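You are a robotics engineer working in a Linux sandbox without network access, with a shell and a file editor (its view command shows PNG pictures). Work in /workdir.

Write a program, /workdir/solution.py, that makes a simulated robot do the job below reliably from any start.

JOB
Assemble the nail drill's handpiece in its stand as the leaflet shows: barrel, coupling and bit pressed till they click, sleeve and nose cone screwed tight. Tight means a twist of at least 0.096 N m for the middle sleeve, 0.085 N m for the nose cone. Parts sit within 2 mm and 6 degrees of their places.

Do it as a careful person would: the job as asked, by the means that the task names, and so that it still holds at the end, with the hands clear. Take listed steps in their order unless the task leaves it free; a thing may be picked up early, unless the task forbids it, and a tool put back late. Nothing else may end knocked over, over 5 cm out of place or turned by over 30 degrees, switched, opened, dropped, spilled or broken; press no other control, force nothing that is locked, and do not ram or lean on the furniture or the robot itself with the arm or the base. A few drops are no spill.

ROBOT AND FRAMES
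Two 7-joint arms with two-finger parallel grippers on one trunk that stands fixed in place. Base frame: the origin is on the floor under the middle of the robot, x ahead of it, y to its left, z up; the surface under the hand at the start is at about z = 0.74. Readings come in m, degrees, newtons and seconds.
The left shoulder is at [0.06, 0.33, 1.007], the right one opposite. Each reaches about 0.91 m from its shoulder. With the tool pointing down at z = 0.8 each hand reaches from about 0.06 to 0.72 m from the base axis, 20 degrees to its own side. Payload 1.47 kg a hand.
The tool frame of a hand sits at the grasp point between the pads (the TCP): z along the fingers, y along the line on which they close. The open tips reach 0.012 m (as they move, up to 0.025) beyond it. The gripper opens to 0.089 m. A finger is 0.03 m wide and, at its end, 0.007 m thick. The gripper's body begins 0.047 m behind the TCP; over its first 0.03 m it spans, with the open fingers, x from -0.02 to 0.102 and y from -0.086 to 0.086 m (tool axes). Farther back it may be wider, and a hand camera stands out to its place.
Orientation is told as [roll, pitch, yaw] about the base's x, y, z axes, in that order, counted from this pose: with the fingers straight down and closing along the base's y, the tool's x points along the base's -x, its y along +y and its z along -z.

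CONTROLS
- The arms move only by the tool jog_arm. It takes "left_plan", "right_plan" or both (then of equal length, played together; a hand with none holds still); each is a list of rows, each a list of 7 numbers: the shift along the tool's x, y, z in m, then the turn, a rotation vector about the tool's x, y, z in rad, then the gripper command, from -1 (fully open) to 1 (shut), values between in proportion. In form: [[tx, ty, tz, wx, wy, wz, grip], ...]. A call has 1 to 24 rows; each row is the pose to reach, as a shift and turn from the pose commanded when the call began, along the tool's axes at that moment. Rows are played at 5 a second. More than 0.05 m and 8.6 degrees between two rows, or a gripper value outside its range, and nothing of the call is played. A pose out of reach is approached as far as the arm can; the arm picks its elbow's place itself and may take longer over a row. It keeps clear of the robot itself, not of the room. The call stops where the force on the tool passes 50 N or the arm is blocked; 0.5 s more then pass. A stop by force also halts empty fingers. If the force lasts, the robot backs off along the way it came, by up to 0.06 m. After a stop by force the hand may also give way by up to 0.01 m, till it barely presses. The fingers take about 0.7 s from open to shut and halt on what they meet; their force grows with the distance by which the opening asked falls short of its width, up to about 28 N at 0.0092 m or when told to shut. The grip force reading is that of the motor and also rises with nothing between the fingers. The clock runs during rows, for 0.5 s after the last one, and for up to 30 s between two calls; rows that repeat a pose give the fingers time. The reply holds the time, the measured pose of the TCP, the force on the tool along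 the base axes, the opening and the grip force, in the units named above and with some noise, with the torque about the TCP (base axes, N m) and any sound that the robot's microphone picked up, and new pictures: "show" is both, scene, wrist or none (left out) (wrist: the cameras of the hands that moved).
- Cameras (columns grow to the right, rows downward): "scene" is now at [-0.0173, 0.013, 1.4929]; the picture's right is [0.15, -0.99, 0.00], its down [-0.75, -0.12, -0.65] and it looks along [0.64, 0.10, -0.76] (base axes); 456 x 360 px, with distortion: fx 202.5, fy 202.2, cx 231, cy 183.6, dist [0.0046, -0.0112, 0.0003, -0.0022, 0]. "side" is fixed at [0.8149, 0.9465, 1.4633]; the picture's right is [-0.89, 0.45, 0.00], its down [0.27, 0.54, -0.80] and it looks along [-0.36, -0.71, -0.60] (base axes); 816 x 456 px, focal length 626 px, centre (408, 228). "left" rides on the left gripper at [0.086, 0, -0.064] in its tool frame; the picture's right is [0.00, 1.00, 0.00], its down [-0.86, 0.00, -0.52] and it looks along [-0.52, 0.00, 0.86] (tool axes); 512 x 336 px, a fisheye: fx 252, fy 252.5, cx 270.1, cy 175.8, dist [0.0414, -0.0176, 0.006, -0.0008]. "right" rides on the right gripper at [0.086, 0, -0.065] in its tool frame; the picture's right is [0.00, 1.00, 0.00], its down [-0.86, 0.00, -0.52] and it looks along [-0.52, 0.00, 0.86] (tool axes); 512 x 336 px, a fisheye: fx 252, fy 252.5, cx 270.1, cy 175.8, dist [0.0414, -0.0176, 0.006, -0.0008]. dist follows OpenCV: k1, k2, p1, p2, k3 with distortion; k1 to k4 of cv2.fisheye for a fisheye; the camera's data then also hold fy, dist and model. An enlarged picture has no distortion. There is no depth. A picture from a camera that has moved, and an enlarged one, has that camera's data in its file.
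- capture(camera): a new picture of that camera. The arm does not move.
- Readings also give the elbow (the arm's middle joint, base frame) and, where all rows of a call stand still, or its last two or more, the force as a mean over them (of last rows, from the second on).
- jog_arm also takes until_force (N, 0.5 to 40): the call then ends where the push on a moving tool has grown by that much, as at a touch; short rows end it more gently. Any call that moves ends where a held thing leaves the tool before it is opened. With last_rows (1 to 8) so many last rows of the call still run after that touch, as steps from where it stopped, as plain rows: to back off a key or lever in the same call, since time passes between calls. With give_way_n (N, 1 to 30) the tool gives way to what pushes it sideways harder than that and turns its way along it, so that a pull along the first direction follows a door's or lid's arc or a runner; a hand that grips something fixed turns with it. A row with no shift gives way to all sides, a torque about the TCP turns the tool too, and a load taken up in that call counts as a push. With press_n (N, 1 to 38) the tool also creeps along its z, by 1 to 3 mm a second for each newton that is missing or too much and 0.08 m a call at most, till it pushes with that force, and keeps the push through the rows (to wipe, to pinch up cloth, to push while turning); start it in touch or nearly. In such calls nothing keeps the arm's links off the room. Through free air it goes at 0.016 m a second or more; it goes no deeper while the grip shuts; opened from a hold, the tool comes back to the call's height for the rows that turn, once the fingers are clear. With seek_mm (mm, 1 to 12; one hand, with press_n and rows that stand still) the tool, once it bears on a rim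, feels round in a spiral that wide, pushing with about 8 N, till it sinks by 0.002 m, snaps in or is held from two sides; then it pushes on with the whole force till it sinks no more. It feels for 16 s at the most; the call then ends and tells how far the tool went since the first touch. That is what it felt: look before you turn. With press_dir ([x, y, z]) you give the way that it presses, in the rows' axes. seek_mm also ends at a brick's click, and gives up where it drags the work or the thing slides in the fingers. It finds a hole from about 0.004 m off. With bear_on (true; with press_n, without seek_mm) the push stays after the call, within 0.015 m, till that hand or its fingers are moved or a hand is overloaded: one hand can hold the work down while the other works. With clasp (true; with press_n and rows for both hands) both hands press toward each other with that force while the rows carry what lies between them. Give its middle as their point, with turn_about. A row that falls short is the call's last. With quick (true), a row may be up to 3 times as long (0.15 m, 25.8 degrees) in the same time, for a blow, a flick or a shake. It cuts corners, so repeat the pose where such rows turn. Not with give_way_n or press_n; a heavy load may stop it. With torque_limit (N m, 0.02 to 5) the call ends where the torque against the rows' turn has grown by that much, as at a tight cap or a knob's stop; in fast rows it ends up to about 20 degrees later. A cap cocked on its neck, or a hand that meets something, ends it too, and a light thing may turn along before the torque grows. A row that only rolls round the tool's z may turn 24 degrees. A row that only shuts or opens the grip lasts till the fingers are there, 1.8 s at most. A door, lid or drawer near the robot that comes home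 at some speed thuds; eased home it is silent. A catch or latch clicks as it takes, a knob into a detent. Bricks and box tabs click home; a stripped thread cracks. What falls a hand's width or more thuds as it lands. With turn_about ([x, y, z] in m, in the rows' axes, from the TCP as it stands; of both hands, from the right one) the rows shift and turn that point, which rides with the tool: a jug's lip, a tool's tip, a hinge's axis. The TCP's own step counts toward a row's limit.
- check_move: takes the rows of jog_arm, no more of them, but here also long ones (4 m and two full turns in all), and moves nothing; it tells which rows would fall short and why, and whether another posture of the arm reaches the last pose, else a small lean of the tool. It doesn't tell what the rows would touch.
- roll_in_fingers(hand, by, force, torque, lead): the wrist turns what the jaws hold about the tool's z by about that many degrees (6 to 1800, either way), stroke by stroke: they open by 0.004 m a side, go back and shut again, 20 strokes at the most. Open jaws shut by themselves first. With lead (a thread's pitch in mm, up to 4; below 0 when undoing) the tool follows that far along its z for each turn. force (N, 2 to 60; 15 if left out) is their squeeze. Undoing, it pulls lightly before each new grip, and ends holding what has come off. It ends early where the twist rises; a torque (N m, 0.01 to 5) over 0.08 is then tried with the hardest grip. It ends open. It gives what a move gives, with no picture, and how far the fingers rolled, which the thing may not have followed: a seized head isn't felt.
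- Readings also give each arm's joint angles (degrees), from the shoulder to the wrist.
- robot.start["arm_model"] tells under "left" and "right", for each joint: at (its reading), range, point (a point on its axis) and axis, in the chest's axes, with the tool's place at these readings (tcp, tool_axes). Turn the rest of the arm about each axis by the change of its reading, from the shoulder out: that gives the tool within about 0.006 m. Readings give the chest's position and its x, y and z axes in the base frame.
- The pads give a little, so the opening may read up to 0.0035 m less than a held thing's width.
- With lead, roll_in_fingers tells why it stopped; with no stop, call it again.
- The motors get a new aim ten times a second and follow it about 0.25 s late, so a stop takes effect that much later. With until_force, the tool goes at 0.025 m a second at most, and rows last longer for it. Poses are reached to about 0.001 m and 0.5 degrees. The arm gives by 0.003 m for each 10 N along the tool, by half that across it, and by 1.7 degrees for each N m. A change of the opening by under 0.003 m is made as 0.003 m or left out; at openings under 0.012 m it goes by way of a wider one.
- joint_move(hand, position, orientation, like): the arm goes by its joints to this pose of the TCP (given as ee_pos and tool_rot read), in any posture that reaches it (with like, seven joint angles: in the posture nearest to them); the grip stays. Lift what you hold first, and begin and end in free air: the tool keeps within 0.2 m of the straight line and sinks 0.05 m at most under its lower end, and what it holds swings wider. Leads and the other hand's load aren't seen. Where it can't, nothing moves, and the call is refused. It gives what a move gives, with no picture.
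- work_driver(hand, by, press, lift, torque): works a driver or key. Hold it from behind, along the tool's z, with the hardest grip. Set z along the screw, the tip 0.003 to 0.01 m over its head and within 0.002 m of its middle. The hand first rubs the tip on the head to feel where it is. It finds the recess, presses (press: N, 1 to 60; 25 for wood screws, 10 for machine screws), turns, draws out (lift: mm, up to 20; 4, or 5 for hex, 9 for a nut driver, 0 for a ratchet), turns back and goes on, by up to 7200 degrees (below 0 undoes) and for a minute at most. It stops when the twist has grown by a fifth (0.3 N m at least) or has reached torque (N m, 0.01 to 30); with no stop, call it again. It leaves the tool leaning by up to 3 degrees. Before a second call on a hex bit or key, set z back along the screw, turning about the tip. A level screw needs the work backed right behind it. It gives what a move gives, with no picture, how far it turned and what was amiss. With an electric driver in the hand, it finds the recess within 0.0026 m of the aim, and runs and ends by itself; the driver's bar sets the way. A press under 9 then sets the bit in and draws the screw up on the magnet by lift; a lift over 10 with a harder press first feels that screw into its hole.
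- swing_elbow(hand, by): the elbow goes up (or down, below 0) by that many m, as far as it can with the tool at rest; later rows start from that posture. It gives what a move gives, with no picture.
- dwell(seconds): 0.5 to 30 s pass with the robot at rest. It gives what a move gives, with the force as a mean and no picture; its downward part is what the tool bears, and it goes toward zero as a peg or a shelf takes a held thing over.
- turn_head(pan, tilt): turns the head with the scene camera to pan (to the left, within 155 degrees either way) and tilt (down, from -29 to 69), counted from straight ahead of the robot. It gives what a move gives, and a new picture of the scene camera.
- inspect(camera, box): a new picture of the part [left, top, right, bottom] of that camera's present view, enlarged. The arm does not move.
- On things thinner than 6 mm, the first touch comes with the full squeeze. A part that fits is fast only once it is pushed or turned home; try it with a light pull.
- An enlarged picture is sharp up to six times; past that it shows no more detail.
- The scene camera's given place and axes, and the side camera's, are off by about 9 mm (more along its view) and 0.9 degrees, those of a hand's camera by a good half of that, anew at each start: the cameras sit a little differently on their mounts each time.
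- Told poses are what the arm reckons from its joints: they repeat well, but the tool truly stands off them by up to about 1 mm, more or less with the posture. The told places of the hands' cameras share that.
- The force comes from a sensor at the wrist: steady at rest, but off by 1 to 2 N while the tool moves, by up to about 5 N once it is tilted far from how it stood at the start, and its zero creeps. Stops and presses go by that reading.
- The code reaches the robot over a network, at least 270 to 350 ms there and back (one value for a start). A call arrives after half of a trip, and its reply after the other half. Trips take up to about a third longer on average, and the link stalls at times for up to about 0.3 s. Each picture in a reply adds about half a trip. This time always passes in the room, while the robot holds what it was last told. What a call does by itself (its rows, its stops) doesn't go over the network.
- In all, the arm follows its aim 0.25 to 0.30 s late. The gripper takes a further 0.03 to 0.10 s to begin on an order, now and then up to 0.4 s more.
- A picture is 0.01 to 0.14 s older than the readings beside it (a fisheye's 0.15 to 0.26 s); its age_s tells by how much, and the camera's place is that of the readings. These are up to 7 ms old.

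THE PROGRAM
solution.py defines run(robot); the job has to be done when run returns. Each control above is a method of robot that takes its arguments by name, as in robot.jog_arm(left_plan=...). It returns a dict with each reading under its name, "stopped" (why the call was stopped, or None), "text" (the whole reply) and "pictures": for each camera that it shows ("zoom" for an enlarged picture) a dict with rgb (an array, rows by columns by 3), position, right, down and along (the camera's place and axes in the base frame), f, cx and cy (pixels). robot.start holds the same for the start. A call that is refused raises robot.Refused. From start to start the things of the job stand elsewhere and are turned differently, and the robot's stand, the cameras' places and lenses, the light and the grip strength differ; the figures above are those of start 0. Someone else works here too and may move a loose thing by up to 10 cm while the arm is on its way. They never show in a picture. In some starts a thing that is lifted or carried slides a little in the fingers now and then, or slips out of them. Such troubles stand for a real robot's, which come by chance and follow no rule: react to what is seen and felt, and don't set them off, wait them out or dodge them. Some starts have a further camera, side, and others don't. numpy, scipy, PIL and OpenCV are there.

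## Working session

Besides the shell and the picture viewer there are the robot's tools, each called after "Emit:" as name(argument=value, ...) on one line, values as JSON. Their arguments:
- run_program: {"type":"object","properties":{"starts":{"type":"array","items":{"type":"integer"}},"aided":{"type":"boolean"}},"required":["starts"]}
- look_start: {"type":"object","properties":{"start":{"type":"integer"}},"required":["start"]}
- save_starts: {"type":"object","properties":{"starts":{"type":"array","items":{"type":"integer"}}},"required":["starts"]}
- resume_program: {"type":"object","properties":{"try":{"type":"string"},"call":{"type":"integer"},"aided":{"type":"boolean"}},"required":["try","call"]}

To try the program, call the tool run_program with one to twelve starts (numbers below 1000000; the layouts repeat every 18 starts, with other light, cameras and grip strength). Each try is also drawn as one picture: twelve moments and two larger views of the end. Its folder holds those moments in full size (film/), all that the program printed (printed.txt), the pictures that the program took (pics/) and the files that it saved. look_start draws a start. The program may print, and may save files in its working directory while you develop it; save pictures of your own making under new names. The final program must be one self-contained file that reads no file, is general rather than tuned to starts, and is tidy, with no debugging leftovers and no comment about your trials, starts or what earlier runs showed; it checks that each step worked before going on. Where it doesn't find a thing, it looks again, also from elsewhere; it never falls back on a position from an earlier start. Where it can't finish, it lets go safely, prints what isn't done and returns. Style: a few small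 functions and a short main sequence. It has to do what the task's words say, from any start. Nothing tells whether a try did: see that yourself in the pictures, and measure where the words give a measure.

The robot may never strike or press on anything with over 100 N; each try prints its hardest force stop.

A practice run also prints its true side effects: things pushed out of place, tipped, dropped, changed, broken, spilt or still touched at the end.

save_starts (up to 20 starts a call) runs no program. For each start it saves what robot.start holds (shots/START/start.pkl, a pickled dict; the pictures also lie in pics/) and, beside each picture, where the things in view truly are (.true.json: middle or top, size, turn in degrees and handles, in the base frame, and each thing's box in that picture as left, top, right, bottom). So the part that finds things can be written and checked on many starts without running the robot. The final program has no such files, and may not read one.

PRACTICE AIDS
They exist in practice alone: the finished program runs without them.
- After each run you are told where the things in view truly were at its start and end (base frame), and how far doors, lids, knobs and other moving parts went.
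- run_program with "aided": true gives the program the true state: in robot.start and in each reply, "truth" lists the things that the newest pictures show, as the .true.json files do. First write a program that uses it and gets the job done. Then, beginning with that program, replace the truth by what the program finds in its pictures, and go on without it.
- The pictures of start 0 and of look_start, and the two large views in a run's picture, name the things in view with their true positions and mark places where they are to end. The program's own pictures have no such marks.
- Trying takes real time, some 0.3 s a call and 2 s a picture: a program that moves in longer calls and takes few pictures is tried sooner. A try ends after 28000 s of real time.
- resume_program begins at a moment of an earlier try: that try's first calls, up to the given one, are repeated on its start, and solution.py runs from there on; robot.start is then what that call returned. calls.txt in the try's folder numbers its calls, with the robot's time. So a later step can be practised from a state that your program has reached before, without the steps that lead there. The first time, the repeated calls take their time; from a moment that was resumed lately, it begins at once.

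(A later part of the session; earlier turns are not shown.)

```bash
cd /workdir; cat dev/80_assembly.py; cat dev/main.py dev/hooks.py; cat dev/off.py; cat full.sh res.sh dev/s.sh dev/v.sh
```

```text
# ---------------------------------------------------------------- work at the stack

def upright_at(arm, place):
    """The tool's pose that stands the held part upright on a place, with the least turn."""
    return along(place, UP, (arm.tool @ arm.held)[:3, 0]) @ inverse(arm.held)


def foot_height(arm, bench):
    return (arm.tool @ arm.held - bench.stand)[2, 3]


def watch(arm, bench, part):
    """Points a hand's camera at the top of the stack from its own side and low down, at a wide angle to where it was,
    and so that the other hand hides little of a part that it holds."""
    target, holder = bench.on_axis(bench.top()), arm.other
    offsets = grid(range(-10, 111, 10), (-2, 6, 16))
    directions = np.array([heading(180 - arm.side * azimuth, elevation) for azimuth, elevation in offsets])
    costs = 9 * (directions @ unit((arm.tool @ arm.CAMERA)[:3, 3] - target)) ** 2 + abs(offsets[:, 1] - 6) / 20
    if holder.held is not None:
        hand = hand_solids(holder.tool, holder.opening)
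        shown = np.sqrt([1 + len(part.outline(holder.tool @ holder.held, target + 0.22 * way, hand)[0]) for way in directions])
        costs += 6 * (1 - shown / shown.max())
    aim(arm, bench, target, directions, 0.22, costs + 0.5 * RANDOM.random(len(costs)))


def side_view(arm, bench, part, where):
    """A picture of a part on or over the stack. Its camera is shifted till the mouth of the part's host, which may lean
    a little, shows where it is reckoned to be."""
    host = part.host
    low, high = min(bench.fitted[host] + host.length - 0.03, part.entry), (where - bench.stand)[2, 3] + part.length + 0.01
    view = arm.picture(bench.on_axis((low + high) / 2), high - low)
    upright, (right, down, ahead) = pose(bench.on_axis(bench.fitted[host])), view.camera[:3, :3].T
    mouth = apply(upright, [0, 0, host.length])
    blinds = hand_solids(arm.other.tool, arm.other.opening) + bench.stack(without=host) + part.solids(where)
    spreads = [[[*shift * right, 0, 0, 0], [*shift / 2 * down, 0, 0, 0], [0, 0, 0, *ahead * (0.005 if host is STAND else 0.02)]]
               for shift in (2 * MM, 5 * MM)]
    seen, score = max((align(lambda at, eye: host.outline(at, eye, blinds), upright, mouth, [view], spread, rounds=18)
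                       for spread in spreads), key=last)
    say('    register', host.name, score, (apply(seen, [0, 0, host.length]) - mouth) * 1e3, angle(seen[:3, 2], UP), 'from', round(azimuth_of(-ahead)), round(90 - angle(-ahead, UP)))
    if score < 0.18:
        DEBUG([view], [(part, where), (host, upright)], blinds)
        raise Trouble(f"the {host.name} is not where it was")
    view.camera = pose(mouth - apply(seen, [0, 0, host.length])) @ view.camera
    return view


def observe(arm, bench, part):
    """Measures, in two pictures from the other hand, how the held part hangs over its host, and tells by how much that
    differs from what was reckoned. It may have slid between the pads."""
    where, views = arm.tool @ arm.held, []
    NOTE.update(where=where, part=part.name, arm=arm.name, stand=bench.stand)
    for _ in range(2):
        if views or not arm.other.sees(where[:3, 3]):
            watch(arm.other, bench, part)
        views.append(side_view(arm.other, bench, part, where))
    blinds, (x, y, z) = hand_solids(arm.tool, arm.opening) + bench.stack(), arm.tool[:3, :3].T
    spreads = [[[*slide * x, 0, 0, 0], [*1.5 * MM * y, 0, 0, 0], [*slide * z, 0, 0, 0], [0, 0, 0, *20 * slide * y],
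                [0, 0, 0, *0.015 * unit(np.cross(y, where[:3, 2]))]] for slide in (1.2 * MM, 2 * MM, 4 * MM, 4 * MM)]
    results = [align(lambda at, eye: part.outline(at, eye, blinds), where, part.middle(where), views, spread, rounds=18) for spread in spreads]
    seen, score = max(results, key=lambda result: result[1] / (1 + norm(part.middle(result[0] - where)) / part.length))
    say('  held', (seen - where)[:3, 3] * 1e3, 'tilt', angle(seen[:3, 2], UP), 'score', [round(r[1], 2) for r in results], 'off', (seen - bench.stand)[:2, 3] * 1e3)
    DEBUG(views, [(part, seen), (part.host, pose(bench.on_axis(bench.fitted[part.host])))], blinds)
    if score < 0.18:
        return np.inf
    arm.held = inverse(arm.tool) @ seen
    return norm(apply(seen - where, [[0, 0, 0], [0, 0, 0.03]]), axis=1).max()


def line_up(arm, bench, part):
    """Holds the part upright just over the stack: a little short of its axis, as the arm yields outward when it pushes.
    The joints move in steps, so it takes some tries to come close."""
    for _ in range(3):
        change = observe(arm, bench, part)
        seated = upright_at(arm, bench.on_axis(part.seat + part.slack))
        if hand_room(seated[None], part.width, bench.solids(), seated[:3, 3])[0] < -5 * MM:
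            raise Trouble(f"the {part.name} sits too far askew in the fingers")
        arm.jog(upright_at(arm, bench.on_axis(bench.top() + 7 * MM)), pace=0.004)
        if change < 4 * MM:
            break
    else:
        raise Trouble(f"the {part.name} was not made out in the fingers")
    place = bench.on_axis(bench.top()) + 0.3 * MM * unit((arm.chain.points[0] - bench.on_axis(0)) * [1, 1, 0])
    for height in (3.5, 2, 3, 1.5, 2.5, 1.5):
        arm.jog(upright_at(arm, place + height * MM * UP), pace=0.002)
        if norm((arm.tool @ arm.held)[:2, 3] - place[:2]) < 0.35 * MM and height < 3.5:
            break


def lower(arm, bench, part):
    """Lowers the held part till it bears, feels round if that is on a rim, pushes a snug part in far enough to stay,
    and tells whether it has gone in."""
    def sink_to(height, force):
        arm.jog(arm.shifted((height - foot_height(arm, bench)) * UP), pace=0.0014, until_force=force)
        say('  lowered to', (arm.tool @ arm.held - bench.stand)[:3, 3] * 1e3, arm.reading('contact_force')); tell_truth(part)

    unloaded, clicks, mouth = arm.reading("contact_force")[2], arm.rig.clicks, part.entry + 1.5 * MM * part.snug
    say('  poised', (arm.tool @ arm.held - bench.stand)[:3, 3] * 1e3, arm.reading('contact_force'))
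    sink_to(part.seat - 2.5 * MM, 6)
    if part is COUPLING and arm.rig.clicks == clicks and foot_height(arm, bench) < SLACK_COUPLING:
        arm.held = flipped(part, arm.held)
        raise Trouble("the coupling is upside down")
    if foot_height(arm, bench) > part.entry:
        spiral = [arm.shifted(1.4 * MM * min(1, step / 4, (24 - step) / 8) * heading(45 * step)) for step in range(1, 25)]
        arm.jog(*spiral, press_n=max(1, 4 + unloaded), press_dir=(-UP @ arm.tool[:3, :3]).tolist())
        say('  wiggled to', (arm.tool @ arm.held - bench.stand)[:3, 3] * 1e3, arm.reading('contact_force')); tell_truth(part)
    for force in (12, 20, 25):
        if part.snug and arm.rig.clicks == clicks and foot_height(arm, bench) < mouth:
            sink_to(part.seat - force * 0.6 * MM, force)
        for _ in range(4):
            push = arm.reading("contact_force")[2] - unloaded
            if push > 1.5:
                arm.jog(arm.shifted(0.45 * MM * push * UP))
        if abs(foot_height(arm, bench) - part.entry) < 3 * MM:
            observe(arm, bench, part)
            say('  checked', foot_height(arm, bench) * 1e3); tell_truth(part)
        if not part.entry < foot_height(arm, bench) < mouth:
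            break
    return foot_height(arm, bench) < mouth


def insert(arm, bench, part):
    """Brings the held part over the stack, puts it into its host and lets go; tells whether it clicked."""
    TAG[0] = 'insert ' + part.name
    drop, clicks = bench.top() + 0.014 - part.seat, arm.rig.clicks
    goals = docks_at(bench.on_axis(part.seat + drop)) @ inverse(arm.held)
    seated = pose(-drop * UP) @ goals
    cramped = hand_room(pose(part.slack * UP) @ seated, part.width, bench.solids(), bench.on_axis(0.1)) < -MM
    far = arm.chain.postures(seated, bench.solids())[1] == np.inf
    arm.reach(goals, bench.solids() + [bench.layer(drop)], sprawl(arm, goals) + 9 * cramped + 9 * far, room=MM)
    for _ in range(5):
        line_up(arm, bench, part)
        if lower(arm, bench, part):
            break
        arm.jog(arm.shifted((bench.top() + 8 * MM - foot_height(arm, bench)) * UP), pace=0.005)
    else:
        raise Trouble(f"the {part.name} does not go in")
    bench.fitted[part] = max(part.seat, foot_height(arm, bench))
    let_go(arm, part)
    return arm.rig.clicks > clicks


def measure(arm, bench, part):
    """Finds from the side how far a part that was put on the stack stands over its seat."""
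    TAG[0] = 'measure ' + part.name
    for attempt in range(3):
        if attempt or not arm.sees(bench.on_axis(bench.top())):
            watch(arm, bench, part)
        view = side_view(arm, bench, part, pose(bench.on_axis(bench.fitted[part])))
        blinds = hand_solids(arm.other.tool, arm.other.opening) + bench.stack(without=part)
        where, score = max((fit(part, pose(bench.on_axis(height)), [view], 0.0006, 1.5, 0.002, blinds, rounds=18)
                            for height in (part.seat, part.seat + 4 * MM, bench.fitted[part])), key=last)
        say('  measured', (where - bench.stand)[:3, 3] * 1e3, 'tilt', angle(where[:3, 2], UP), score); tell_truth(part, STAND)
        DEBUG([view], [(part, where), (part.host, pose(bench.on_axis(bench.fitted[part.host])))], blinds)
        if score * max(0.7, part.likeness(where, [view], blinds)) > 0.2:
            bench.fitted[part] = (where - bench.stand)[2, 3]
            return bench.fitted[part] - part.seat
    bench.lose(part, bench.on_axis(0))
    raise Trouble(f"the {part.name} is not on the stack")


def over_stack(rig, bench, part, opening):
    """Brings the hand that reaches best straight over the topmost part. Gives its arm, and the tool's pose that has
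    the fingertips level with that part's foot."""
    TAG[0] = 'over ' + part.name
    where, rise = pose(bench.on_axis(bench.fitted[part])), bench.top() - bench.fitted[part] + 0.03
    goals = spins(pose((rise + fingertip(opening)) * UP) @ where @ pose(axes=TOOL_DOWN), range(0, 360, 30))
    arm = min(rig.arms, key=lambda each: each.chain.postures(goals, bench.solids())[1].min())
    park(arm.other, bench)
    goal = goals[arm.reach(goals, bench.solids(), room=0.01)]
    arm.jog(opening=max(opening, 0.03))
    views, blinds = [], bench.stack(without=part)
    for spin in (-90 * np.sign(arm.joints[6] * arm.chain.forward(arm.joints[None])[2][0, 6] @ goal[:3, 2]), 0):
        arm.jog(goal @ turn(UP, spin))
        views.append(arm.picture(part.middle(where), part.length + 0.04))
        views[-1].ignored = views[-1].cover(hand_solids(arm.tool, arm.opening), MM)
    seen, score = fit(part, where, views, 0.0015, 0, 0.001, blinds, rounds=18)
    say('  over', arm.name, (seen - where)[:3, 3] * 1e3, score, np.degrees(arm.joints[6])); DEBUG(views, [(part, seen)], blinds)
    if score < 0.2:
        raise Trouble(f"the {part.name} was not made out from above")
    arm.jog(opening=opening)
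    return arm, pose((seen - where)[:3, 3] - rise * UP) @ goal


def press(rig, bench, part):
    """Pushes a part down with a fingertip, harder and harder and giving way to the sides, till it clicks;
    gives the arm and whether it did."""
    arm, goal = over_stack(rig, bench, part, 0.0)
    goal = goal @ pose([0, 3.5 * MM if part is BIT else 0, -part.length])
    clicks, unloaded = rig.clicks, arm.reading("contact_force")
    arm.jog(pose(4 * MM * UP) @ goal, pace=0.008)
    for _ in range(22):
        force = arm.reading("contact_force") - unloaded
        missing = (43 if part.snug else 18) - force[2]
        say('    press', (arm.tool - goal)[:3, 3] * 1e3, force)
        if rig.clicks > clicks or missing < 0 or (goal - arm.tool)[2, 3] > bench.fitted[part] - part.seat + 4 * MM:
            break
        step = np.r_[np.clip(0.25 * force[:2], -1, 1) * (force[2] > 3), -np.clip(missing / 4, 1, 3.5)]
        if arm.jog(arm.shifted(MM * step), pace=0.002)["stopped"]:
            break
    arm.jog(pose(0.03 * UP) @ goal, pace=0.01)
    return arm, rig.clicks > clicks


def screw(rig, bench, part, back_first):
    """Turns a part down its thread till the twist is well over what it needs; gives the arm and whether it got there."""
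    arm, goal = over_stack(rig, bench, part, part.width + 9 * MM)
    goal = pose(max(part.grip[0] + 1.5 * MM, part.grip[1] - 0.016) * UP) @ goal
    arm.jog(pose(0.012 * UP) @ goal, goal, pace=0.004, until_force=6)
    if back_first:
        rig.call("roll_in_fingers", hand=arm.name, by=-360, force=40, lead=-PITCH)
    for _ in range(3):
        stopped = rig.call("roll_in_fingers", hand=arm.name, by=900, force=20, torque=1.35 * part.tight, lead=PITCH)["stopped"]
        say('    rolled', (arm.tool - goal)[:3, 3] * 1e3, arm.reading('contact_force'))
        if stopped:
            break
    arm.jog(opening=part.width + 8 * MM)
    arm.jog(arm.shifted((bench.top() - bench.fitted[part] + 0.02) * UP), pace=0.012)
    return arm, "torque" in (stopped or "")


def assemble(rig, bench, part):
    """Puts a part in its place and makes it fast, going over a step again where it did not work."""
    free, fast, efforts = not (part.clicks or part.tight), False, 0
    for attempt in range(10):
        try:
            free_hands(rig, bench, part)
            if attempt % 3 == 2:
                calibrate(rig, bench)
            if part in bench.fitted and efforts >= 3:
                loosen(nearer(rig, bench.on_axis(0)), bench, part)
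            if part not in bench.fitted:
                arm = fetch(rig, bench, part)
                fast, efforts = insert(arm, bench, part), 0
                if abs(measure(arm.other, bench, part)) < TOLERANCE and (fast or free):
                    return True
            efforts += 1
            arm, done = screw(rig, bench, part, efforts > 1) if part.tight else press(rig, bench, part)
            fast = done or (fast and part.clicks)
            if abs(measure(arm, bench, part)) < TOLERANCE and (fast or free):
                return True
            raise Trouble(f"the {part.name} is not home")
        except Trouble as trouble:
            print(f"Trouble: {trouble}.")
            say('TROUBLE', trouble); tell_truth(part)
    with contextlib.suppress(Trouble):
        free_hands(rig, bench, part)
    return False


def prepare(rig, bench):
    """Finds the stand and the parts; tells whether the stand was found."""
    for _ in range(3):
        try:
            get_bearings(rig, bench)
            search(rig, bench, LEAFLET_ORDER)
            checkpoint('searched', rig, bench)
            return True
        except Trouble as trouble:
            print(f"Trouble: {trouble}.")
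            say('TROUBLE', trouble)
    return False


def run(robot):
    rig, bench, undone = Rig(robot), Bench(), list(LEAFLET_ORDER)
    if prepare(rig, bench):
        while undone and assemble(rig, bench, undone[0]):
            bench.fitted[undone[0]] = undone[0].seat
            checkpoint('done ' + undone[0].name, rig, bench)
            undone.pop(0)
    for arm in rig.arms:
        with contextlib.suppress(Trouble):
            park(arm, bench)
    print("Not fitted: " + ", ".join(part.name for part in undone) if undone else "The handpiece is assembled.")

_run = run
def run(robot):
    START[0] = robot.start; note_truth(robot.start)
    try:
        _run(robot)
    except Exception:
        say(traceback.format_exc())
    save_log()

import pickle, time, traceback
_out = open('out.txt', 'w') if 'NOLOG' not in globals() else None
LOG = []
TRUTH = {}
T0 = time.time()
def say(*a):
    print('%4d' % (time.time() - T0), ' '.join(str(np.round(x, 4).tolist()) if isinstance(x, (np.ndarray, float)) else str(x) for x in a), file=_out, flush=True)
def note_truth(r):
    for t in r.get('truth') or []:
        TRUTH[t['name']] = t
_call = Rig.call
NCALL = [0]
TAG = ['']
NOTE = {}
def call(self, control, **a):
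    try:
        r = _call(self, control, **a)
    except Trouble as e:
        say('  !refused', str(e)[:40]); raise
    NCALL[0] += 1
    if r.get('time', 0) > 2400: raise SystemError('time cap')
    note_truth(r)
    extra = [l for l in r['text'].split('\n') if not l.startswith(('left_', 'right_', 'chest', 'head', 'time', 'left joints', 'right joints', 'stops so far', 'hardest press'))]
    if control not in ('inspect', 'capture', 'turn_head', 'check_move') and (extra or r['stopped']):
        say('  #%d' % NCALL[0], control, ' | '.join(extra)[:500])
    if control == 'inspect':
        shot = dict(r['pictures']['zoom']); shot['png'] = cv2.imencode('.png', shot.pop('rgb'))[1]
        arm = getattr(self, a['camera'], None)
        LOG.append(dict(note=dict(NOTE), tag=TAG[0], n=NCALL[0], cam=a['camera'], box=a['box'], shot=shot, mount=None if arm is None else arm.mount_error, white=None if arm is None else arm.white,
                        tools={x.name: x.tool for x in self.arms}, widths={x.name: x.opening for x in self.arms}, truth=dict(TRUTH)))
    return r
Rig.call = call
JOGS = []
_jog = Arm.jog
def jog(self, *goals, **k):
    before = self.tool
    r = _jog(self, *goals, **k)
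    if goals: JOGS.append((self.name, NCALL[0], TAG[0], before, goals[-1], self.tool, k, r['stopped'], self.reading('contact_force'), self.joints))
    return r
Arm.jog = jog
def save_log():
    pickle.dump(JOGS, open('jogs.pkl', 'wb'))
    pickle.dump(LOG, open('log.pkl', 'wb'))
SIZES = {'handpiece stand': 'stand', 'drill motor': 'motor', 'ball bearing': 'bearing', 'chuck spindle': 'spindle', 'lock ring': 'ring', 'handpiece barrel': 'barrel',
         'shaft coupling': 'coupling', 'middle sleeve': 'sleeve', 'nose cone': 'cone', 'carbide barrel bit': 'bit'}
import io, base64, zlib
def _rebuild(name, state):
    o = globals()[name].__new__(globals()[name]); vars(o).update(state); return o
class _P(pickle.Pickler):
    def persistent_id(s, o):
        if isinstance(o, Part): return 'part:' + o.name
        if isinstance(o, Arm): return 'arm:' + o.name
        if o is Bench or o is Solid or o is View: return 'class:' + o.__name__
def checkpoint(label, rig, bench, **extra):
    start = {k: v for k, v in START[0].items() if k not in ('pictures', 'truth')}
    start.update({k: v for k, v in rig.readings.items() if k not in ('pictures', 'truth')})
    start['pictures'] = {k: {**v, 'rgb': np.zeros(v['rgb'].shape, np.uint8)} for k, v in START[0]['pictures'].items()}
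    arms = {a.name: {k: v for k, v in vars(a).items() if k not in ('rig', 'other', 'chain', 'lens')} for a in rig.arms}
    f = io.BytesIO(); pickle.dump((start, NCALL[0], dict(TRUTH)), f); _P(f).dump((bench, arms, extra))
    open('cp_%03d_%s.txt' % (NCALL[0], label.replace(' ', '_')), 'w').write(base64.b64encode(zlib.compress(f.getvalue())).decode())
    say('== checkpoint', NCALL[0], label, 't', rig.readings['time'])
START = [None]
def restore(robot):
    f = io.BytesIO(zlib.decompress(base64.b64decode(STATE))); start, NCALL[0], truth = pickle.load(f); TRUTH.update(truth)
    START[0] = start
    class Old: pass
    old = Old(); old.start = start
    rig = Rig(old); rig.robot = robot; rig.readings.update(robot.start if robot else {})
    class U(pickle.Unpickler):
        def persistent_load(s, i):
            kind, name = i.split(':')
            if kind == 'class': return globals()[name]
            return getattr(rig, name) if kind == 'arm' else {**{p.name: p for p in LEAFLET_ORDER + [STAND]}, 'sleeve': SLEEVE}[name]
        def find_class(s, module, name):
            return globals()[name] if name in ('Bench', 'Solid', 'View') else super().find_class(module, name)
    bench, arms, extra = U(f).load()
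    for a in rig.arms: vars(a).update(arms[a.name])
    return rig, bench, extra
def _reduce_class(cls):
    return cls
LONG = {'handpiece barrel': BARREL, 'drill motor': MOTOR, 'shaft coupling': COUPLING, 'middle sleeve': SLEEVE, 'ball bearing': BEARING,
        'chuck spindle': SPINDLE, 'lock ring': RING, 'nose cone': CONE, 'carbide barrel bit': BIT, 'handpiece stand': STAND}
def true_place(part):
    return np.array(TRUTH[{v: k for k, v in LONG.items()}[part]]['centre'])
def tell_truth(*parts):
    for n, p in LONG.items():
        if p in parts and n in TRUTH: t = TRUTH[n]; say('   truth', p.name, t['centre'], 'yaw', t.get('yaw'), 'tilt', t.get('tilt'), t.get('foot_top_z'))
def DEBUG(views, items, blinds=()):
    ims = []
    for v in views:
        im = v.rgb.astype(np.uint8)
        for k, (p, w) in enumerate(items):
            pts = p.outline(w, v.eye, list(blinds) + [s for q, u in items if q is not p for s in q.solids(u)])[0]
            for u in v.pixels(pts) if len(pts) else []:
                if 0 <= u[0] < im.shape[1] - 1 and 0 <= u[1] < im.shape[0] - 1: im[int(round(u[1])), int(round(u[0]))] = [(0, 255, 0), (255, 255, 0)][k > 0]
        ims.append(im)
    cv2.imwrite('d_%03d_%s.jpg' % (NCALL[0], TAG[0].replace(' ', '_')), np.hstack(ims)[..., ::-1], [cv2.IMWRITE_JPEG_QUALITY, 92, cv2.IMWRITE_JPEG_SAMPLING_FACTOR, cv2.IMWRITE_JPEG_SAMPLING_FACTOR_444])

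def tell_found(score, part, where, tried):
    alt = max([f[0] for f in tried if f[1] is not part] + [0]); flip = max([f[0] for f in tried if f[1] is part and f[2][:3, 2] @ where[:3, 2] < 0] + [0])
    name = {v: k for k, v in LONG.items()}[part]
    err = 'err %.1f tilt %d/%d' % (norm(part.middle(where) - TRUTH[name]['centre']) * 1e3, angle(where[:3, 2], UP), TRUTH[name]['tilt']) if name in TRUTH else ''
    say('    #%d found %s %.2f alt %.2f flip %.2f' % (NCALL[0], part.name, score, alt, flip), err, part.middle(where).round(3), where[:3, 2].round(2))
import sys,glob,pickle,time,os
os.environ["OMP_NUM_THREADS"]=os.environ["OPENBLAS_NUM_THREADS"]="1"
NOLOG=1
def say(*a): print(*[np.round(x,4).tolist() if isinstance(x,(np.ndarray,float)) else x for x in a])
for _f in sorted(glob.glob('/workdir/dev/[1-8][0-9]_*.py')): exec(compile(open(_f).read(),_f,'exec'))
np.set_printoptions(precision=4,suppress=True,linewidth=200)
def rundir(run):
    r,_,st=str(run).partition('.')
    return glob.glob(f'/workdir/runs/{int(r):03d}_start{st or "*"}')[0]
def load(run):
    d=rundir(run)
    L=pickle.load(open(d+'/log.pkl','rb'))
    for e in L:
        if 'png' in e.get('shot',{}): e['shot']['rgb']=cv2.imdecode(e['shot']['png'],1)
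    return L
def view_of(e,mount=None):
    if e['cam']=='scene': return View(e['shot'])
    T=e['tools'][e['cam']]; m=e['mount'] if mount is None else mount
    v=View(e['shot'],T@m@inverse(T)); v.tool=T
    if e.get('white') is not None: v.white=e['white']
    return v
def draw(v,items,scale=1,crop=None,col=(0,255,0)):
    im=cv2.resize(v.rgb.astype(np.uint8),None,fx=scale,fy=scale,interpolation=cv2.INTER_CUBIC).copy()
    for pts in items:
        if len(pts)==0: continue
        for u in (v.pixels(pts)+0.5)*scale-0.5:
            if 0<=u[0]<im.shape[1]-1 and 0<=u[1]<im.shape[0]-1: im[int(round(u[1])),int(round(u[0]))]=col
    return im
def sheet(ims,cols,path='/tmp/a.png'):
    h=max(i.shape[0] for i in ims);w=max(i.shape[1] for i in ims)
    S=np.zeros((h*((len(ims)+cols-1)//cols),w*cols,3),np.uint8)
    for k,i in enumerate(ims): S[k//cols*h:k//cols*h+i.shape[0],k%cols*w:k%cols*w+i.shape[1]]=i
    cv2.imwrite(path,S[...,::-1])
def circle_map(pairs,rs,zs,half=None):
    "pairs: (view, where)"
    out=0
    for v,W in pairs:
        loc=apply(inverse(W),v.eye); f=np.arctan2(loc[1],loc[0])
        a=f+(np.linspace(-1.45,1.45,40) if half else np.linspace(0,2*np.pi,72,endpoint=False))
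        Z,R,A=np.meshgrid(zs,rs,a,indexing='ij')
        P=np.stack([R*np.cos(A),R*np.sin(A),Z],-1).reshape(len(zs),-1,3); Q=np.stack([R*np.cos(A+1e-3),R*np.sin(A+1e-3),Z],-1).reshape(len(zs),-1,3)
        u=v.pixels(apply(W,P)); d=unit(v.pixels(apply(W,Q))-u+1e-12)
        E=sample(v.edges(0),u); s=E[...,0]*(d[...,1]**2-d[...,0]**2)-2*E[...,1]*d[...,0]*d[...,1]
        out=out+s.reshape(len(zs),len(rs),-1).mean(2)
    return out/len(pairs)
def peaks(M,rs,zs,n=14,thr=0.1):
    D=cv2.dilate(M.astype(np.float32),np.ones((7,7))); i,j=np.where((M.astype(np.float32)>=D)&(M>thr)); o=np.argsort(-M[i,j])[:n]
    return sorted([(round(float(rs[j[k]])*1e3,2),round(float(zs[i[k]])*1e3,2),round(float(M[i[k],j[k]]),2)) for k in o],key=lambda t:t[1])
def score(S,W,v,count=700,blur=0):
    P,D=S.outline(W,v.eye,count=count)
    return (Match(v,P,D,W[:3,3]).sums(np.zeros((1,6)))[0],len(P)) if len(P) else (0,0)
def refine_profile(make,params,pairs,fixed=(),iters=4,steps=(0.8,0.4,0.2,0.1),shift=0.0008,tilt=0.5):
    "make(params)->section"
    params=dict(params)
    def total(p):
        S=Shape(*make(**p)); r=np.array([score(S,W,v) for v,W in pairs]); return r[:,0].sum()/r[:,1].sum()
    for it in range(iters):
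        S=Shape(*make(**params)); pairs[:]=[(v,fit(S,W,[v],shift,tilt,rounds=18,tries=500)[0]) for v,W in pairs]
        best=total(params)
        for k in params:
            if k in fixed: continue
            for st in steps[min(it,len(steps)-2):]:
                for sg in (1,-1):
                    p=dict(params); p[k]=round(p[k]+sg*st,3); s=total(p)
                    if s>best: best,params=s,p; break
    print(round(best,3),make(**params))
    return params
def state(run,call):
    global STATE
    d=rundir(run)
    STATE=open(glob.glob(f'{d}/cp_{call if isinstance(call,str) else "%03d_"%call}*')[0]).read()
    return restore(None)
_say=say
exec(compile(open('/workdir/dev/hooks.py').read(),'hooks','exec'))
say=_say

def bench_of(L):
    b=Bench(); ok=read_scene(view_of(L[0]),b); assert ok
    return b

def saved_bench(n):
    b=Bench(); b.table,b.stand,b.board,b.leaflet,c=pickle.load(open(f'/tmp/b{n}.pkl','rb')); b.clutter=[Solid(w,*h) for w,h in c]; return b
def whites(L,b):
    W={}
    for e in L:
        if e['tag']=='calib': W.setdefault(e['cam'],[]).append(unit(np.median(view_of(e).colours(apply(b.stand,rings([(0.035,0.015),(0.045,0.015)],40))),0))*3**.5)
    W={k:np.median(v,0) for k,v in W.items()}
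    for e in L: e['white']=W.get(e['cam'])
    return W
#!/bin/bash
./mk.sh dev/[1-8][0-9]_*.py dev/hooks.py dev/main.py; python3 -m py_compile solution.py
#!/bin/bash
# res.sh run start checkpoint expfile
D=runs/$(printf %03d $1)_start$2; echo "STATE = '$(cat $D/cp_$(printf %03d $3)_*)'" > /tmp/state.py
cat dev/[1-8][0-9]_*.py dev/hooks.py /tmp/state.py "${@:4}" > solution.py; basename $D
#!/bin/bash
# s.sh run : one line per start with its troubles
for d in runs/$(printf %03d $1)_start*; do
echo "${d##*/}: $(grep checkpoint $d/out.txt | tail -1 | sed 's/.*checkpoint//') | leant $(grep -c leant $d/out.txt) refused $(grep -c '!refused' $d/out.txt) thud $(grep -c 'thud' $d/out.txt) | $(grep 'TROUBLE\|Error' $d/out.txt | sed 's/.*TROUBLE //' | uniq -c | sed 's/^ *//' | cut -c1-60 | head -8 | tr '\n' ';')"
done
#!/bin/bash
# v.sh run.start from to [extra-exclude]
D=runs/$(printf %03d ${1%.*})_start${1#*.}
sed -n "/$2/,/${3:-XXXX}/p" $D/out.txt | grep -v "\(jog_arm\|joint_move\) stops so far: [0-9]*,\? the hardest at [0-9]* N$\|calib\|survey\|register\|    press\|truth stand\|  plan \|changed by as much\|hardest press of base, trunk or arm so far: [0-9]* N\( | stops so far: [0-9]*\)\?$\|ZZZ${4:+\|$4}" | sed -E 's/([0-9]\.[0-9]{3})[0-9]+/\1/g; s/([0-9]{2}\.[0-9])[0-9]+/\1/g; s/, / /g; s/^ *[0-9]+ +//' | cut -c1-${W:-120}
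```

```bash
cd /workdir; cat dev/30_vision.py dev/40_parts.py
```

```text
# ---------------------------------------------------------------- pictures

class View:
    """An undistorted picture, the pose of the camera that took it, and the colour in which that sees white.
    Edges in the ignored pixels are no evidence of anything."""

    def __init__(self, shot, correction=np.eye(4), white=1.0):
        axes = Rotation.from_matrix(np.column_stack([shot["right"], shot["down"], shot["along"]])).as_matrix()
        self.camera = correction @ pose(shot["position"], axes)
        self.rgb, self.white = np.asarray(shot["rgb"], np.float32), white
        self.focal, self.centre = shot["f"], np.array([shot["cx"], shot["cy"]]) - 0.5
        self.ignored, self.blurred = np.zeros(self.rgb.shape[:2], bool), {}

    @property
    def eye(self):
        return self.camera[:3, 3]

    def pixels(self, points):
        local = apply(inverse(self.camera), points)
        return self.centre + self.focal * local[..., :2] / np.maximum(local[..., 2:], 1e-6)

    def ground(self, height):
        """For each pixel, where its ray meets a level plane."""
        rows, columns = np.indices(self.rgb.shape[:2])
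        rays = np.dstack([columns - self.centre[0], rows - self.centre[1], np.full(rows.shape, self.focal)])
        rays = rays @ self.camera[:3, :3].T
        return self.eye + rays * (height - self.eye[2]) / np.minimum(rays[..., 2:], -1e-3)

    def colours(self, points):
        return sample(self.rgb, self.pixels(points)[None])[0]

    def cover(self, solids, margin):
        """The pixels that solids take up, with a margin round them."""
        mask = np.zeros(self.rgb.shape[:2], np.uint8)
        for solid in solids:
            corners = solid.corners(margin)
            corners = corners[(corners - self.eye) @ self.camera[:3, 2] > 0.02]
            if len(corners):
                cv2.fillConvexPoly(mask, cv2.convexHull(self.pixels(corners).round().astype(np.int32)), 1)
        return mask > 0

    def edges(self, level):
        """The vectors of the crisp edges, not those of shadows, cut to lengths of about 1 and blurred by 2 ** level pixels."""
        if not self.blurred:
            vectors = edge_vectors(self.rgb)
            power = norm(vectors, axis=2) + 1e-6
            crisp = 1.45 * np.maximum(0, power - cv2.GaussianBlur(power, (0, 0), 3)) / (power + 0.3 + 3 * np.median(power))
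            self.blurred[0] = vectors * (crisp * ~self.ignored / power)[..., None]
        if level not in self.blurred:
            self.blurred[level] = cv2.GaussianBlur(self.blurred[0], (0, 0), 0.6 * 2 ** level) * 2 ** (level - 1)
        return self.blurred[level]


def edge_vectors(rgb):
    """Each pixel's edge as a vector at twice its normal's angle, so that dark to light counts like light to dark."""
    image = cv2.GaussianBlur(np.sqrt(rgb + 6), (0, 0), 0.9)
    dx, dy = cv2.Sobel(image, -1, 1, 0), cv2.Sobel(image, -1, 0, 1)
    return np.dstack([(dx * dx - dy * dy).sum(2), (2 * dx * dy).sum(2)])


def sample(image, pixels):
    """The image's values at a table of pixels; zero outside."""
    return cv2.remap(image, np.clip(pixels, -9, 9000).astype(np.float32), None, cv2.INTER_LINEAR)


class Shape:
    """A body of revolution about z: its section as a closed row of (radius, height) in mm."""

    def __init__(self, *section):
        self.section = np.array(section, float) * MM
        self.radius, self.length = self.section.max(0)
        self.inside = np.zeros((int(self.length * 1e4) + 3, int(self.radius * 1e4) + 3), np.uint8)
        cv2.fillPoly(self.inside, [np.round(self.section * 1e4 + [0, 1]).astype(np.int32)], 255)
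        self.inside = cv2.erode(self.inside, np.ones((3, 3)))

    def middle(self, where):
        return apply(where, [0, 0, self.length / 2])

    def visible(self, points, where, eye, blinds):
        """Which of its own points neither the body nor the blinds hide from an eye."""
        sight = points[:, None] + unit(apply(inverse(where), eye) - points)[:, None] * np.geomspace(0.3 * MM, 0.1, 30)[:, None]
        hidden = sample(self.inside, np.dstack([norm(sight[..., :2], axis=2) * 1e4, sight[..., 2] * 1e4 + 1])).any(1)
        return ~hidden & (clearance(blinds, apply(where, sight[:, 10:]), 0) > 0)

    def outline(self, where, eye, blinds=(), count=300):
        """Points on the rims and flanks that an eye sees, and the directions of these lines."""
        local = apply(inverse(where), eye)
        facing, starts, ends = np.arctan2(local[1], local[0]), self.section, np.roll(self.section, -1, 0)
        spacing = (np.pi * starts[:, 0].sum() + 2 * self.length) / count
        marks = []
        for (r0, z0), (r1, z1) in zip(starts, ends):
            marks += [(r0, z0, a, 0, 0, 1) for a in np.linspace(0, 2 * np.pi, int(2 * np.pi * r0 / spacing), endpoint=False)]
            limb = (r0 + (r1 - r0) * (local[2] - z0) / (z1 - z0)) / np.hypot(*local[:2]) if z1 > z0 else 2
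            if abs(limb) < 1:
                marks += [(r0 + t * (r1 - r0), z0 + t * (z1 - z0), facing + side * np.arccos(limb), r1 - r0, z1 - z0, 0)
                          for t in np.arange(0.25 * spacing, z1 - z0, 0.5 * spacing) / (z1 - z0) for side in (-1, 1)]
        r, z, a, outward, upward, around = np.array(marks).T
        points = np.column_stack([r * np.cos(a), r * np.sin(a), z])
        lines = np.column_stack([outward * np.cos(a) - around * np.sin(a), outward * np.sin(a) + around * np.cos(a), upward])
        seen = self.visible(points, where, eye, blinds)
        return apply(where, points[seen]), unit(lines[seen]) @ where[:3, :3].T


class Match:
    """How well lines in space lie on the edges of a view, for many small motions of them. Points that crowd count less."""

    def __init__(self, view, points, lines, middle):
        within = ((view.pixels(points) > 0) & (view.pixels(points) < view.ignored.shape[::-1])).all(1)
        points, lines = points[within], lines[within]
        self.view, self.at = view, view.pixels(points)
        weights = 1 / np.maximum(0, 1 - cdist(self.at, self.at) / 6).sum(1)
        self.count = weights @ (1 - 0.5 * view.ignored[tuple(self.at.T[::-1].astype(int))])
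        dx, dy = unit(view.pixels(points + 1e-4 * lines) - self.at + 1e-9).T
        self.normals = (weights * [dy * dy - dx * dx, -2 * dx * dy]).T.astype(np.float32)
        motions = [np.broadcast_to(e, points.shape) for e in np.eye(3)] + [np.cross(e, points - middle) for e in np.eye(3)]
        self.rates = np.array([(view.pixels(points + 1e-5 * m) - self.at).ravel() / 1e-5 for m in motions])

    def sums(self, motions, vagueness=np.zeros((1, 6))):
        """The summed fit for each motion, on edges blurred to suit motions as large as the vague ones."""
        if not self.count:
            return np.zeros(len(motions))
        level = int(np.clip(np.log2(1e-3 + 0.35 * np.sqrt(np.mean((vagueness @ self.rates) ** 2))) + 0.5, 0, 4))
        pixels = self.at + (motions @ self.rates).reshape(len(motions), -1, 2)
        return sample(self.view.edges(level), pixels).reshape(len(motions), -1) @ self.normals.ravel()


def align(outline, where, middle, views, spread, apparent=np.inf, rounds=12, tries=400):
    """Moves a pose, by about the rows of spread (shift and turn about the middle) but in the pictures by no more than
    about the apparent distance, till its outline lies on their edges. Gives it with the share of the outline found."""
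    spread = np.array(spread, float)
    found, scatter = np.zeros(len(spread)), None
    for _ in range(3):
        base, moved = found, pose(middle) @ twist(found @ spread) @ pose(-middle) @ where
        matches = [Match(view, *outline(moved, view.eye), middle + found @ spread[:, :3]) for view in views]
        count = max(20, sum(match.count for match in matches))
        if scatter is None:
            effects = np.hstack([spread @ m.rates * norm(middle - m.view.eye) / m.view.focal / apparent for m in matches])
            scatter = inverse(np.eye(len(spread)) + effects @ effects.T / count)
        for _ in range(rounds // 3):
            guesses = RANDOM.multivariate_normal(found, scatter, tries)
            scores = sum(match.sums((guesses - base) @ spread, (guesses[:30] - found) @ spread) for match in matches) / count
            elite = guesses[np.argsort(0.002 * (guesses ** 2).sum(1) - scores)[:tries // 16]]
            scatter = 0.8 * np.cov(elite.T) + 0.2 * np.outer(*[elite.mean(0) - found] * 2) + 0.06 * scatter
            found = elite.mean(0)
    score = sum(match.sums((found - base)[None] @ spread)[0] for match in matches) / count
    return pose(middle) @ twist(found @ spread) @ pose(-middle) @ where, float(score)


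def fit(shape, where, views, shift, tilt=0.0, rise=None, blinds=(), **effort):
    """Aligns a shape that may be off by a shift (a rise, if that differs) and a tilt in degrees."""
    spread = [[shift, 0, 0, 0, 0, 0], [0, shift, 0, 0, 0, 0], [0, 0, shift if rise is None else rise, 0, 0, 0]]
    spread += [[0, 0, 0, *np.radians(tilt) * axis] for axis in where[:3, :2].T if tilt]
    return align(lambda at, eye: shape.outline(at, eye, blinds), where, shape.middle(where), views, spread, **effort)


def fit_lines(loops, where, views, shift, yaw):
    """Aligns closed rows of points that may be off by a level shift and by a turn in degrees about the upright."""
    points = np.concatenate([(loop + np.roll(loop, -1, 0)) / 2 for loop in loops])
    lines = np.concatenate([unit(loop - np.roll(loop, -1, 0)) for loop in loops])
    spread = np.diag([shift, shift, 0, 0, 0, np.radians(yaw)])[[0, 1, 5]]
    return align(lambda at, _: (apply(at, points), lines @ at[:3, :3].T), where, where[:3, 3], views, spread, rounds=18)

# ---------------------------------------------------------------- the kit

class Part(Shape):
    """A part of the handpiece, in mm: grip is the stretch that the pads may take, and mark a colour with the stretch
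    of the section that shows it. Its foot is in its host once it is lower than entry, and home at seat, both counted
    from the stand's foot; the fingers may leave it the slack above that. A snug part has to be pushed, tight is the
    twist that a thread needs, and clear is the least share of the outline that pictures show."""

    def __init__(self, name, section, grip=(0, 0), mark=None, host=None, entry=0, seat=0, slack=0,
                 snug=False, clicks=False, tight=0, clear=0.27):
        super().__init__(*section)
        self.name, self.mark, self.host, self.clear = name, mark, host, clear
        self.snug, self.clicks, self.tight = snug or clicks, clicks, tight
        self.grip, self.entry, self.seat, self.slack = np.multiply(grip, MM), entry * MM, seat * MM, slack * MM
        self.bands = []
        for (r0, z0), (r1, z1) in zip(self.section, self.section[1:]):
            if z1 > z0 and self.bands and abs(max(r0, r1) - self.bands[-1][0]) < 0.9 * MM:
                self.bands[-1] = (max(r0, r1, self.bands[-1][0]), self.bands[-1][1], z1)
            elif z1 > z0:
                self.bands.append((max(r0, r1), z0, z1))
        self.width = 2 * max((r for r, z0, z1 in self.bands if z0 < self.grip[1] and z1 > self.grip[0]), default=0)

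    def solids(self, where):
        return [Solid(where @ pose([0, 0, (z0 + z1) / 2]), r, (z1 - z0) / 2) for r, z0, z1 in self.bands]

    def likeness(self, where, views, blinds):
        """From 0.4 to 1: whether the views show the part's colour where it belongs."""
        colour, *ends = self.mark
        points, hits = rings(MM * np.linspace(*ends, 5), 24), []
        for view in views:
            seen = self.visible(points, where, view.eye, blinds)
            rgb = view.colours(apply(where, points))[seen] + 5
            hits += list(COLOURS[colour](*(rgb / view.white).T / np.median(view.rgb[::8, ::8, 1])))
        return 0.4 + 0.6 * min(1.0, (sum(hits) + 2) / (0.5 * len(hits) + 3))


COLOURS = {"red": lambda r, g, b: (r > 1.3 * g) & (b > 0.8 * g), "blue": lambda r, g, b: b > 1.6 * r,
           "yellow": lambda r, g, b: (g > 1.85 * b) & (r > 0.9 * g) & ((r < 1.27 * g) | (g > 3.2 * b)),
           "brass": lambda r, g, b: (g > 1.6 * b) & (r > 1.13 * g), "black": lambda r, g, b: r + g + b < 1.3,
           "bare": lambda r, g, b: (r < 1.3 * g) & (b < 1.5 * r) & (r + g + b > 1.0)}

STAND = Part("stand", [(0, 0), (55, 0), (55, 12), (52, 15), (26, 15), (21, 18.2), (21, 39), (21, 42), (20, 43), (14.9, 43),
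                       (13.4, 41.5), (13.4, 39), (13.4, 15), (0, 15)])
BARREL = Part("barrel", [(0, 0), (11.5, 0), (13, 1.5), (13, 8), (13, 32), (13, 34), (13, 36), (13, 38), (13, 40), (13, 42),
                         (13, 44), (13, 46), (13, 52), (11.6, 52), (11.6, 59), (11, 60), (10.4, 60), (9.8, 59.3), (9.8, 12), (0, 12)],
              grip=(2, 52), mark=("red", (13, 10), (13, 50)), host=STAND, entry=37, seat=15, slack=3, clicks=True)
MOTOR = Part("motor", [(0, 0), (9, 0), (9.5, 0.6), (9.5, 6.4), (9.5, 17.7), (9.5, 43.8), (9.5, 59.1), (8.6, 60), (1.5, 60),
                       (1.5, 68.2), (0.8, 69), (0, 69)],
             grip=(1, 59), mark=("blue", (9.5, 19), (9.5, 42)), host=BARREL, entry=55, seat=27, slack=2)
COUPLING = Part("coupling", [(3, 0), (5.5, 0), (6, 0.5), (6, 17.5), (5.5, 18), (4.4, 18), (3.4, 17), (3.4, 9), (2, 9), (2, 1.1)],
                grip=(0.5, 17.5), mark=("yellow", (6, 2), (6, 16)), host=MOTOR, entry=93, seat=87, slack=2, clicks=True)
SLEEVE = Part("middle sleeve", [(12.2, 0), (13.5, 0), (13.5, 38), (12.5, 40), (9.8, 40), (9.8, 58.4), (9.8, 65.1), (9, 66),
                                (7.4, 66), (7.4, 63), (5, 63), (5, 40), (11.8, 30)],
              grip=(1, 38), mark=("red", (13.5, 2), (13.5, 36)), host=BARREL, entry=73.2, seat=67, slack=4, tight=0.096)
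BEARING = Part("bearing", [(3.8, 0), (6.5, 0), (7, 0.4), (7, 7.4), (6.5, 8), (6, 8), (4.4, 8), (3.8, 8), (3.3, 7.4), (3.3, 0.4)],
               grip=(0.4, 7.4), mark=("red", (4.8, 8), (5.6, 8)), host=SLEEVE, entry=131.7, seat=130, slack=1, snug=True)
SPINDLE = Part("spindle", [(0, 0), (2.2, 0), (3, 0.8), (3, 38), (5.5, 38), (5.5, 54.8), (4.5, 56), (2.5, 56), (1.5, 55),
                           (1.5, 42), (0, 42)],
               grip=(38, 55), mark=("brass", (5.5, 40), (5.5, 54)), host=SLEEVE, entry=104, seat=100)
RING = Part("lock ring", [(10.8, 0), (12, 0), (12.5, 0.6), (12.5, 17.4), (12, 18), (10.8, 18), (10.2, 17.4), (10.2, 0.6)],
            grip=(0.6, 17.4), mark=("black", (12.5, 2), (12.5, 16)), host=SLEEVE, entry=118, seat=107, slack=2)
CONE = Part("nose cone", [(10.8, 0), (11.9, 0), (12.5, 0.6), (12.5, 14), (7.7, 28.5), (7.2, 29), (5.9, 29), (5.9, 20),
                          (10.1, 8.5), (10.1, 0.6)],
            grip=(0.6, 14), mark=("bare", (12.2, 15), (8, 27.5)), host=SLEEVE, entry=131.2, seat=125, slack=4, tight=0.085, clear=0.19)
BIT = Part("bit", [(0, 0), (0.7, 0), (1.2, 0.6), (1.2, 21), (1.65, 21), (1.65, 23.7), (2.2, 24.2), (3.2, 25.2), (3.2, 38.4),
                   (2.4, 40), (0, 40)],
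           grip=(25, 38.5), mark=("brass", (3.2, 26), (3.2, 38)), host=CONE, entry=151, seat=142, clicks=True, clear=0.19)
LEAFLET_ORDER = [BARREL, MOTOR, COUPLING, SLEEVE, BEARING, SPINDLE, RING, CONE, BIT]
PITCH = 1.0  # of both threads, in mm
SLACK_COUPLING = 90.6 * MM  # the height that the coupling passes freely only if its wide bore is on the shaft
TOLERANCE = 1.6 * MM  # by which a part that is home may seem off its seat

# The lesson board's half sizes, and its holders as x, y from its middle, radius and height in mm.
BOARD = np.array([0.1, 0.28, 0.0045])
BOARD_TINT = np.array([0.93, 1.0, 1.12])
HOLDERS = {MOTOR: (50, 235, 14.2, 12), COUPLING: (50, 165, 1.4, 7), SLEEVE: (50, 100, 18.2, 7), BARREL: (-35, 165, 17.5, 8),
           BEARING: (50, -100, 4.7, 7), SPINDLE: (50, -165, 7.7, 22), RING: (50, -235, 8.5, 5.5), CONE: (-35, -130, 8.5, 5.5),
           BIT: (-35, -200, 5.7, 13)}
STAND_FOOT = 3 * MM
BOARD_LINES = [rim(BOARD, 0, 50), rim(BOARD, -5 * MM, 50)] + [
    MM * (rings([(radius, height)], int(3 * radius)) + [x, y, 0]) for x, y, radius, height in HOLDERS.values()]
# The leaflet's half sizes, and how it leans back from the middle of its lower edge.
LEAFLET = np.array([0.15, 0.21, 0])
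LEAFLET_LEAN = turn([0, 1, 0], -62) @ pose([LEAFLET[0], 0, 0])
LEAFLET_LINES = [apply(LEAFLET_LEAN, rim(LEAFLET, 0, 100))]


class Bench:
    """What has been seen on the table. The board's pose is that of its top, the leaflet's that of its lower edge.
    Loose parts have a pose, fitted ones a height over the stand's foot, and lost ones the place where they last were."""

    def __init__(self):
        self.table, self.stand, self.board, self.leaflet = 0.74, None, None, None
        self.clutter, self.loose, self.fitted, self.lost = [], {}, {STAND: 0.0}, {}

    def layer(self, height):
        return Solid(pose([0.8, 0, self.table + height - 0.1]), 0.6, 1.0, 0.1)

    def surfaces(self):
        return [self.layer(0), Solid(self.board @ pose([0, 0, -BOARD[2]]), *BOARD)]

    def holder(self, part):
        return apply(self.board, MM * np.r_[HOLDERS[part][:2], 0])

    def holders(self):
        return [Solid(pose(self.holder(part) + height * MM / 2 * UP), radius * MM, height * MM / 2)
                for part, (_, _, radius, height) in HOLDERS.items()]

    def on_axis(self, height):
        return self.stand[:3, 3] + height * UP

    def stack(self, without=None):
        return [solid for part, height in self.fitted.items() if part is not without
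                for solid in part.solids(pose(self.on_axis(height)))]

    def things(self, without=None):
        loose = [solid for part, where in self.loose.items() if part is not without for solid in part.solids(where)]
        leaflet = Solid(self.leaflet @ LEAFLET_LEAN @ pose([0, 0, -0.03]), *LEAFLET[:2], 0.03)
        return [leaflet] + self.holders() + self.clutter + self.stack(without) + loose

    def solids(self, without=None):
        return [self.layer(0.15)] if self.board is None else self.surfaces() + self.things(without)

    def floor(self, place):
        """The point of the table or the board that is under a place."""
        over_board = (abs(apply(inverse(self.board), place)[:2]) < BOARD[:2]).all()
        return np.r_[place[:2], self.board[2, 3] if over_board else self.table]

    def top(self):
        return max(height + part.length for part, height in self.fitted.items())

    def lose(self, part, place):
        self.loose.pop(part, None)
        self.fitted.pop(part, None)
        self.lost[part] = self.floor(place) + 0.015 * UP
```

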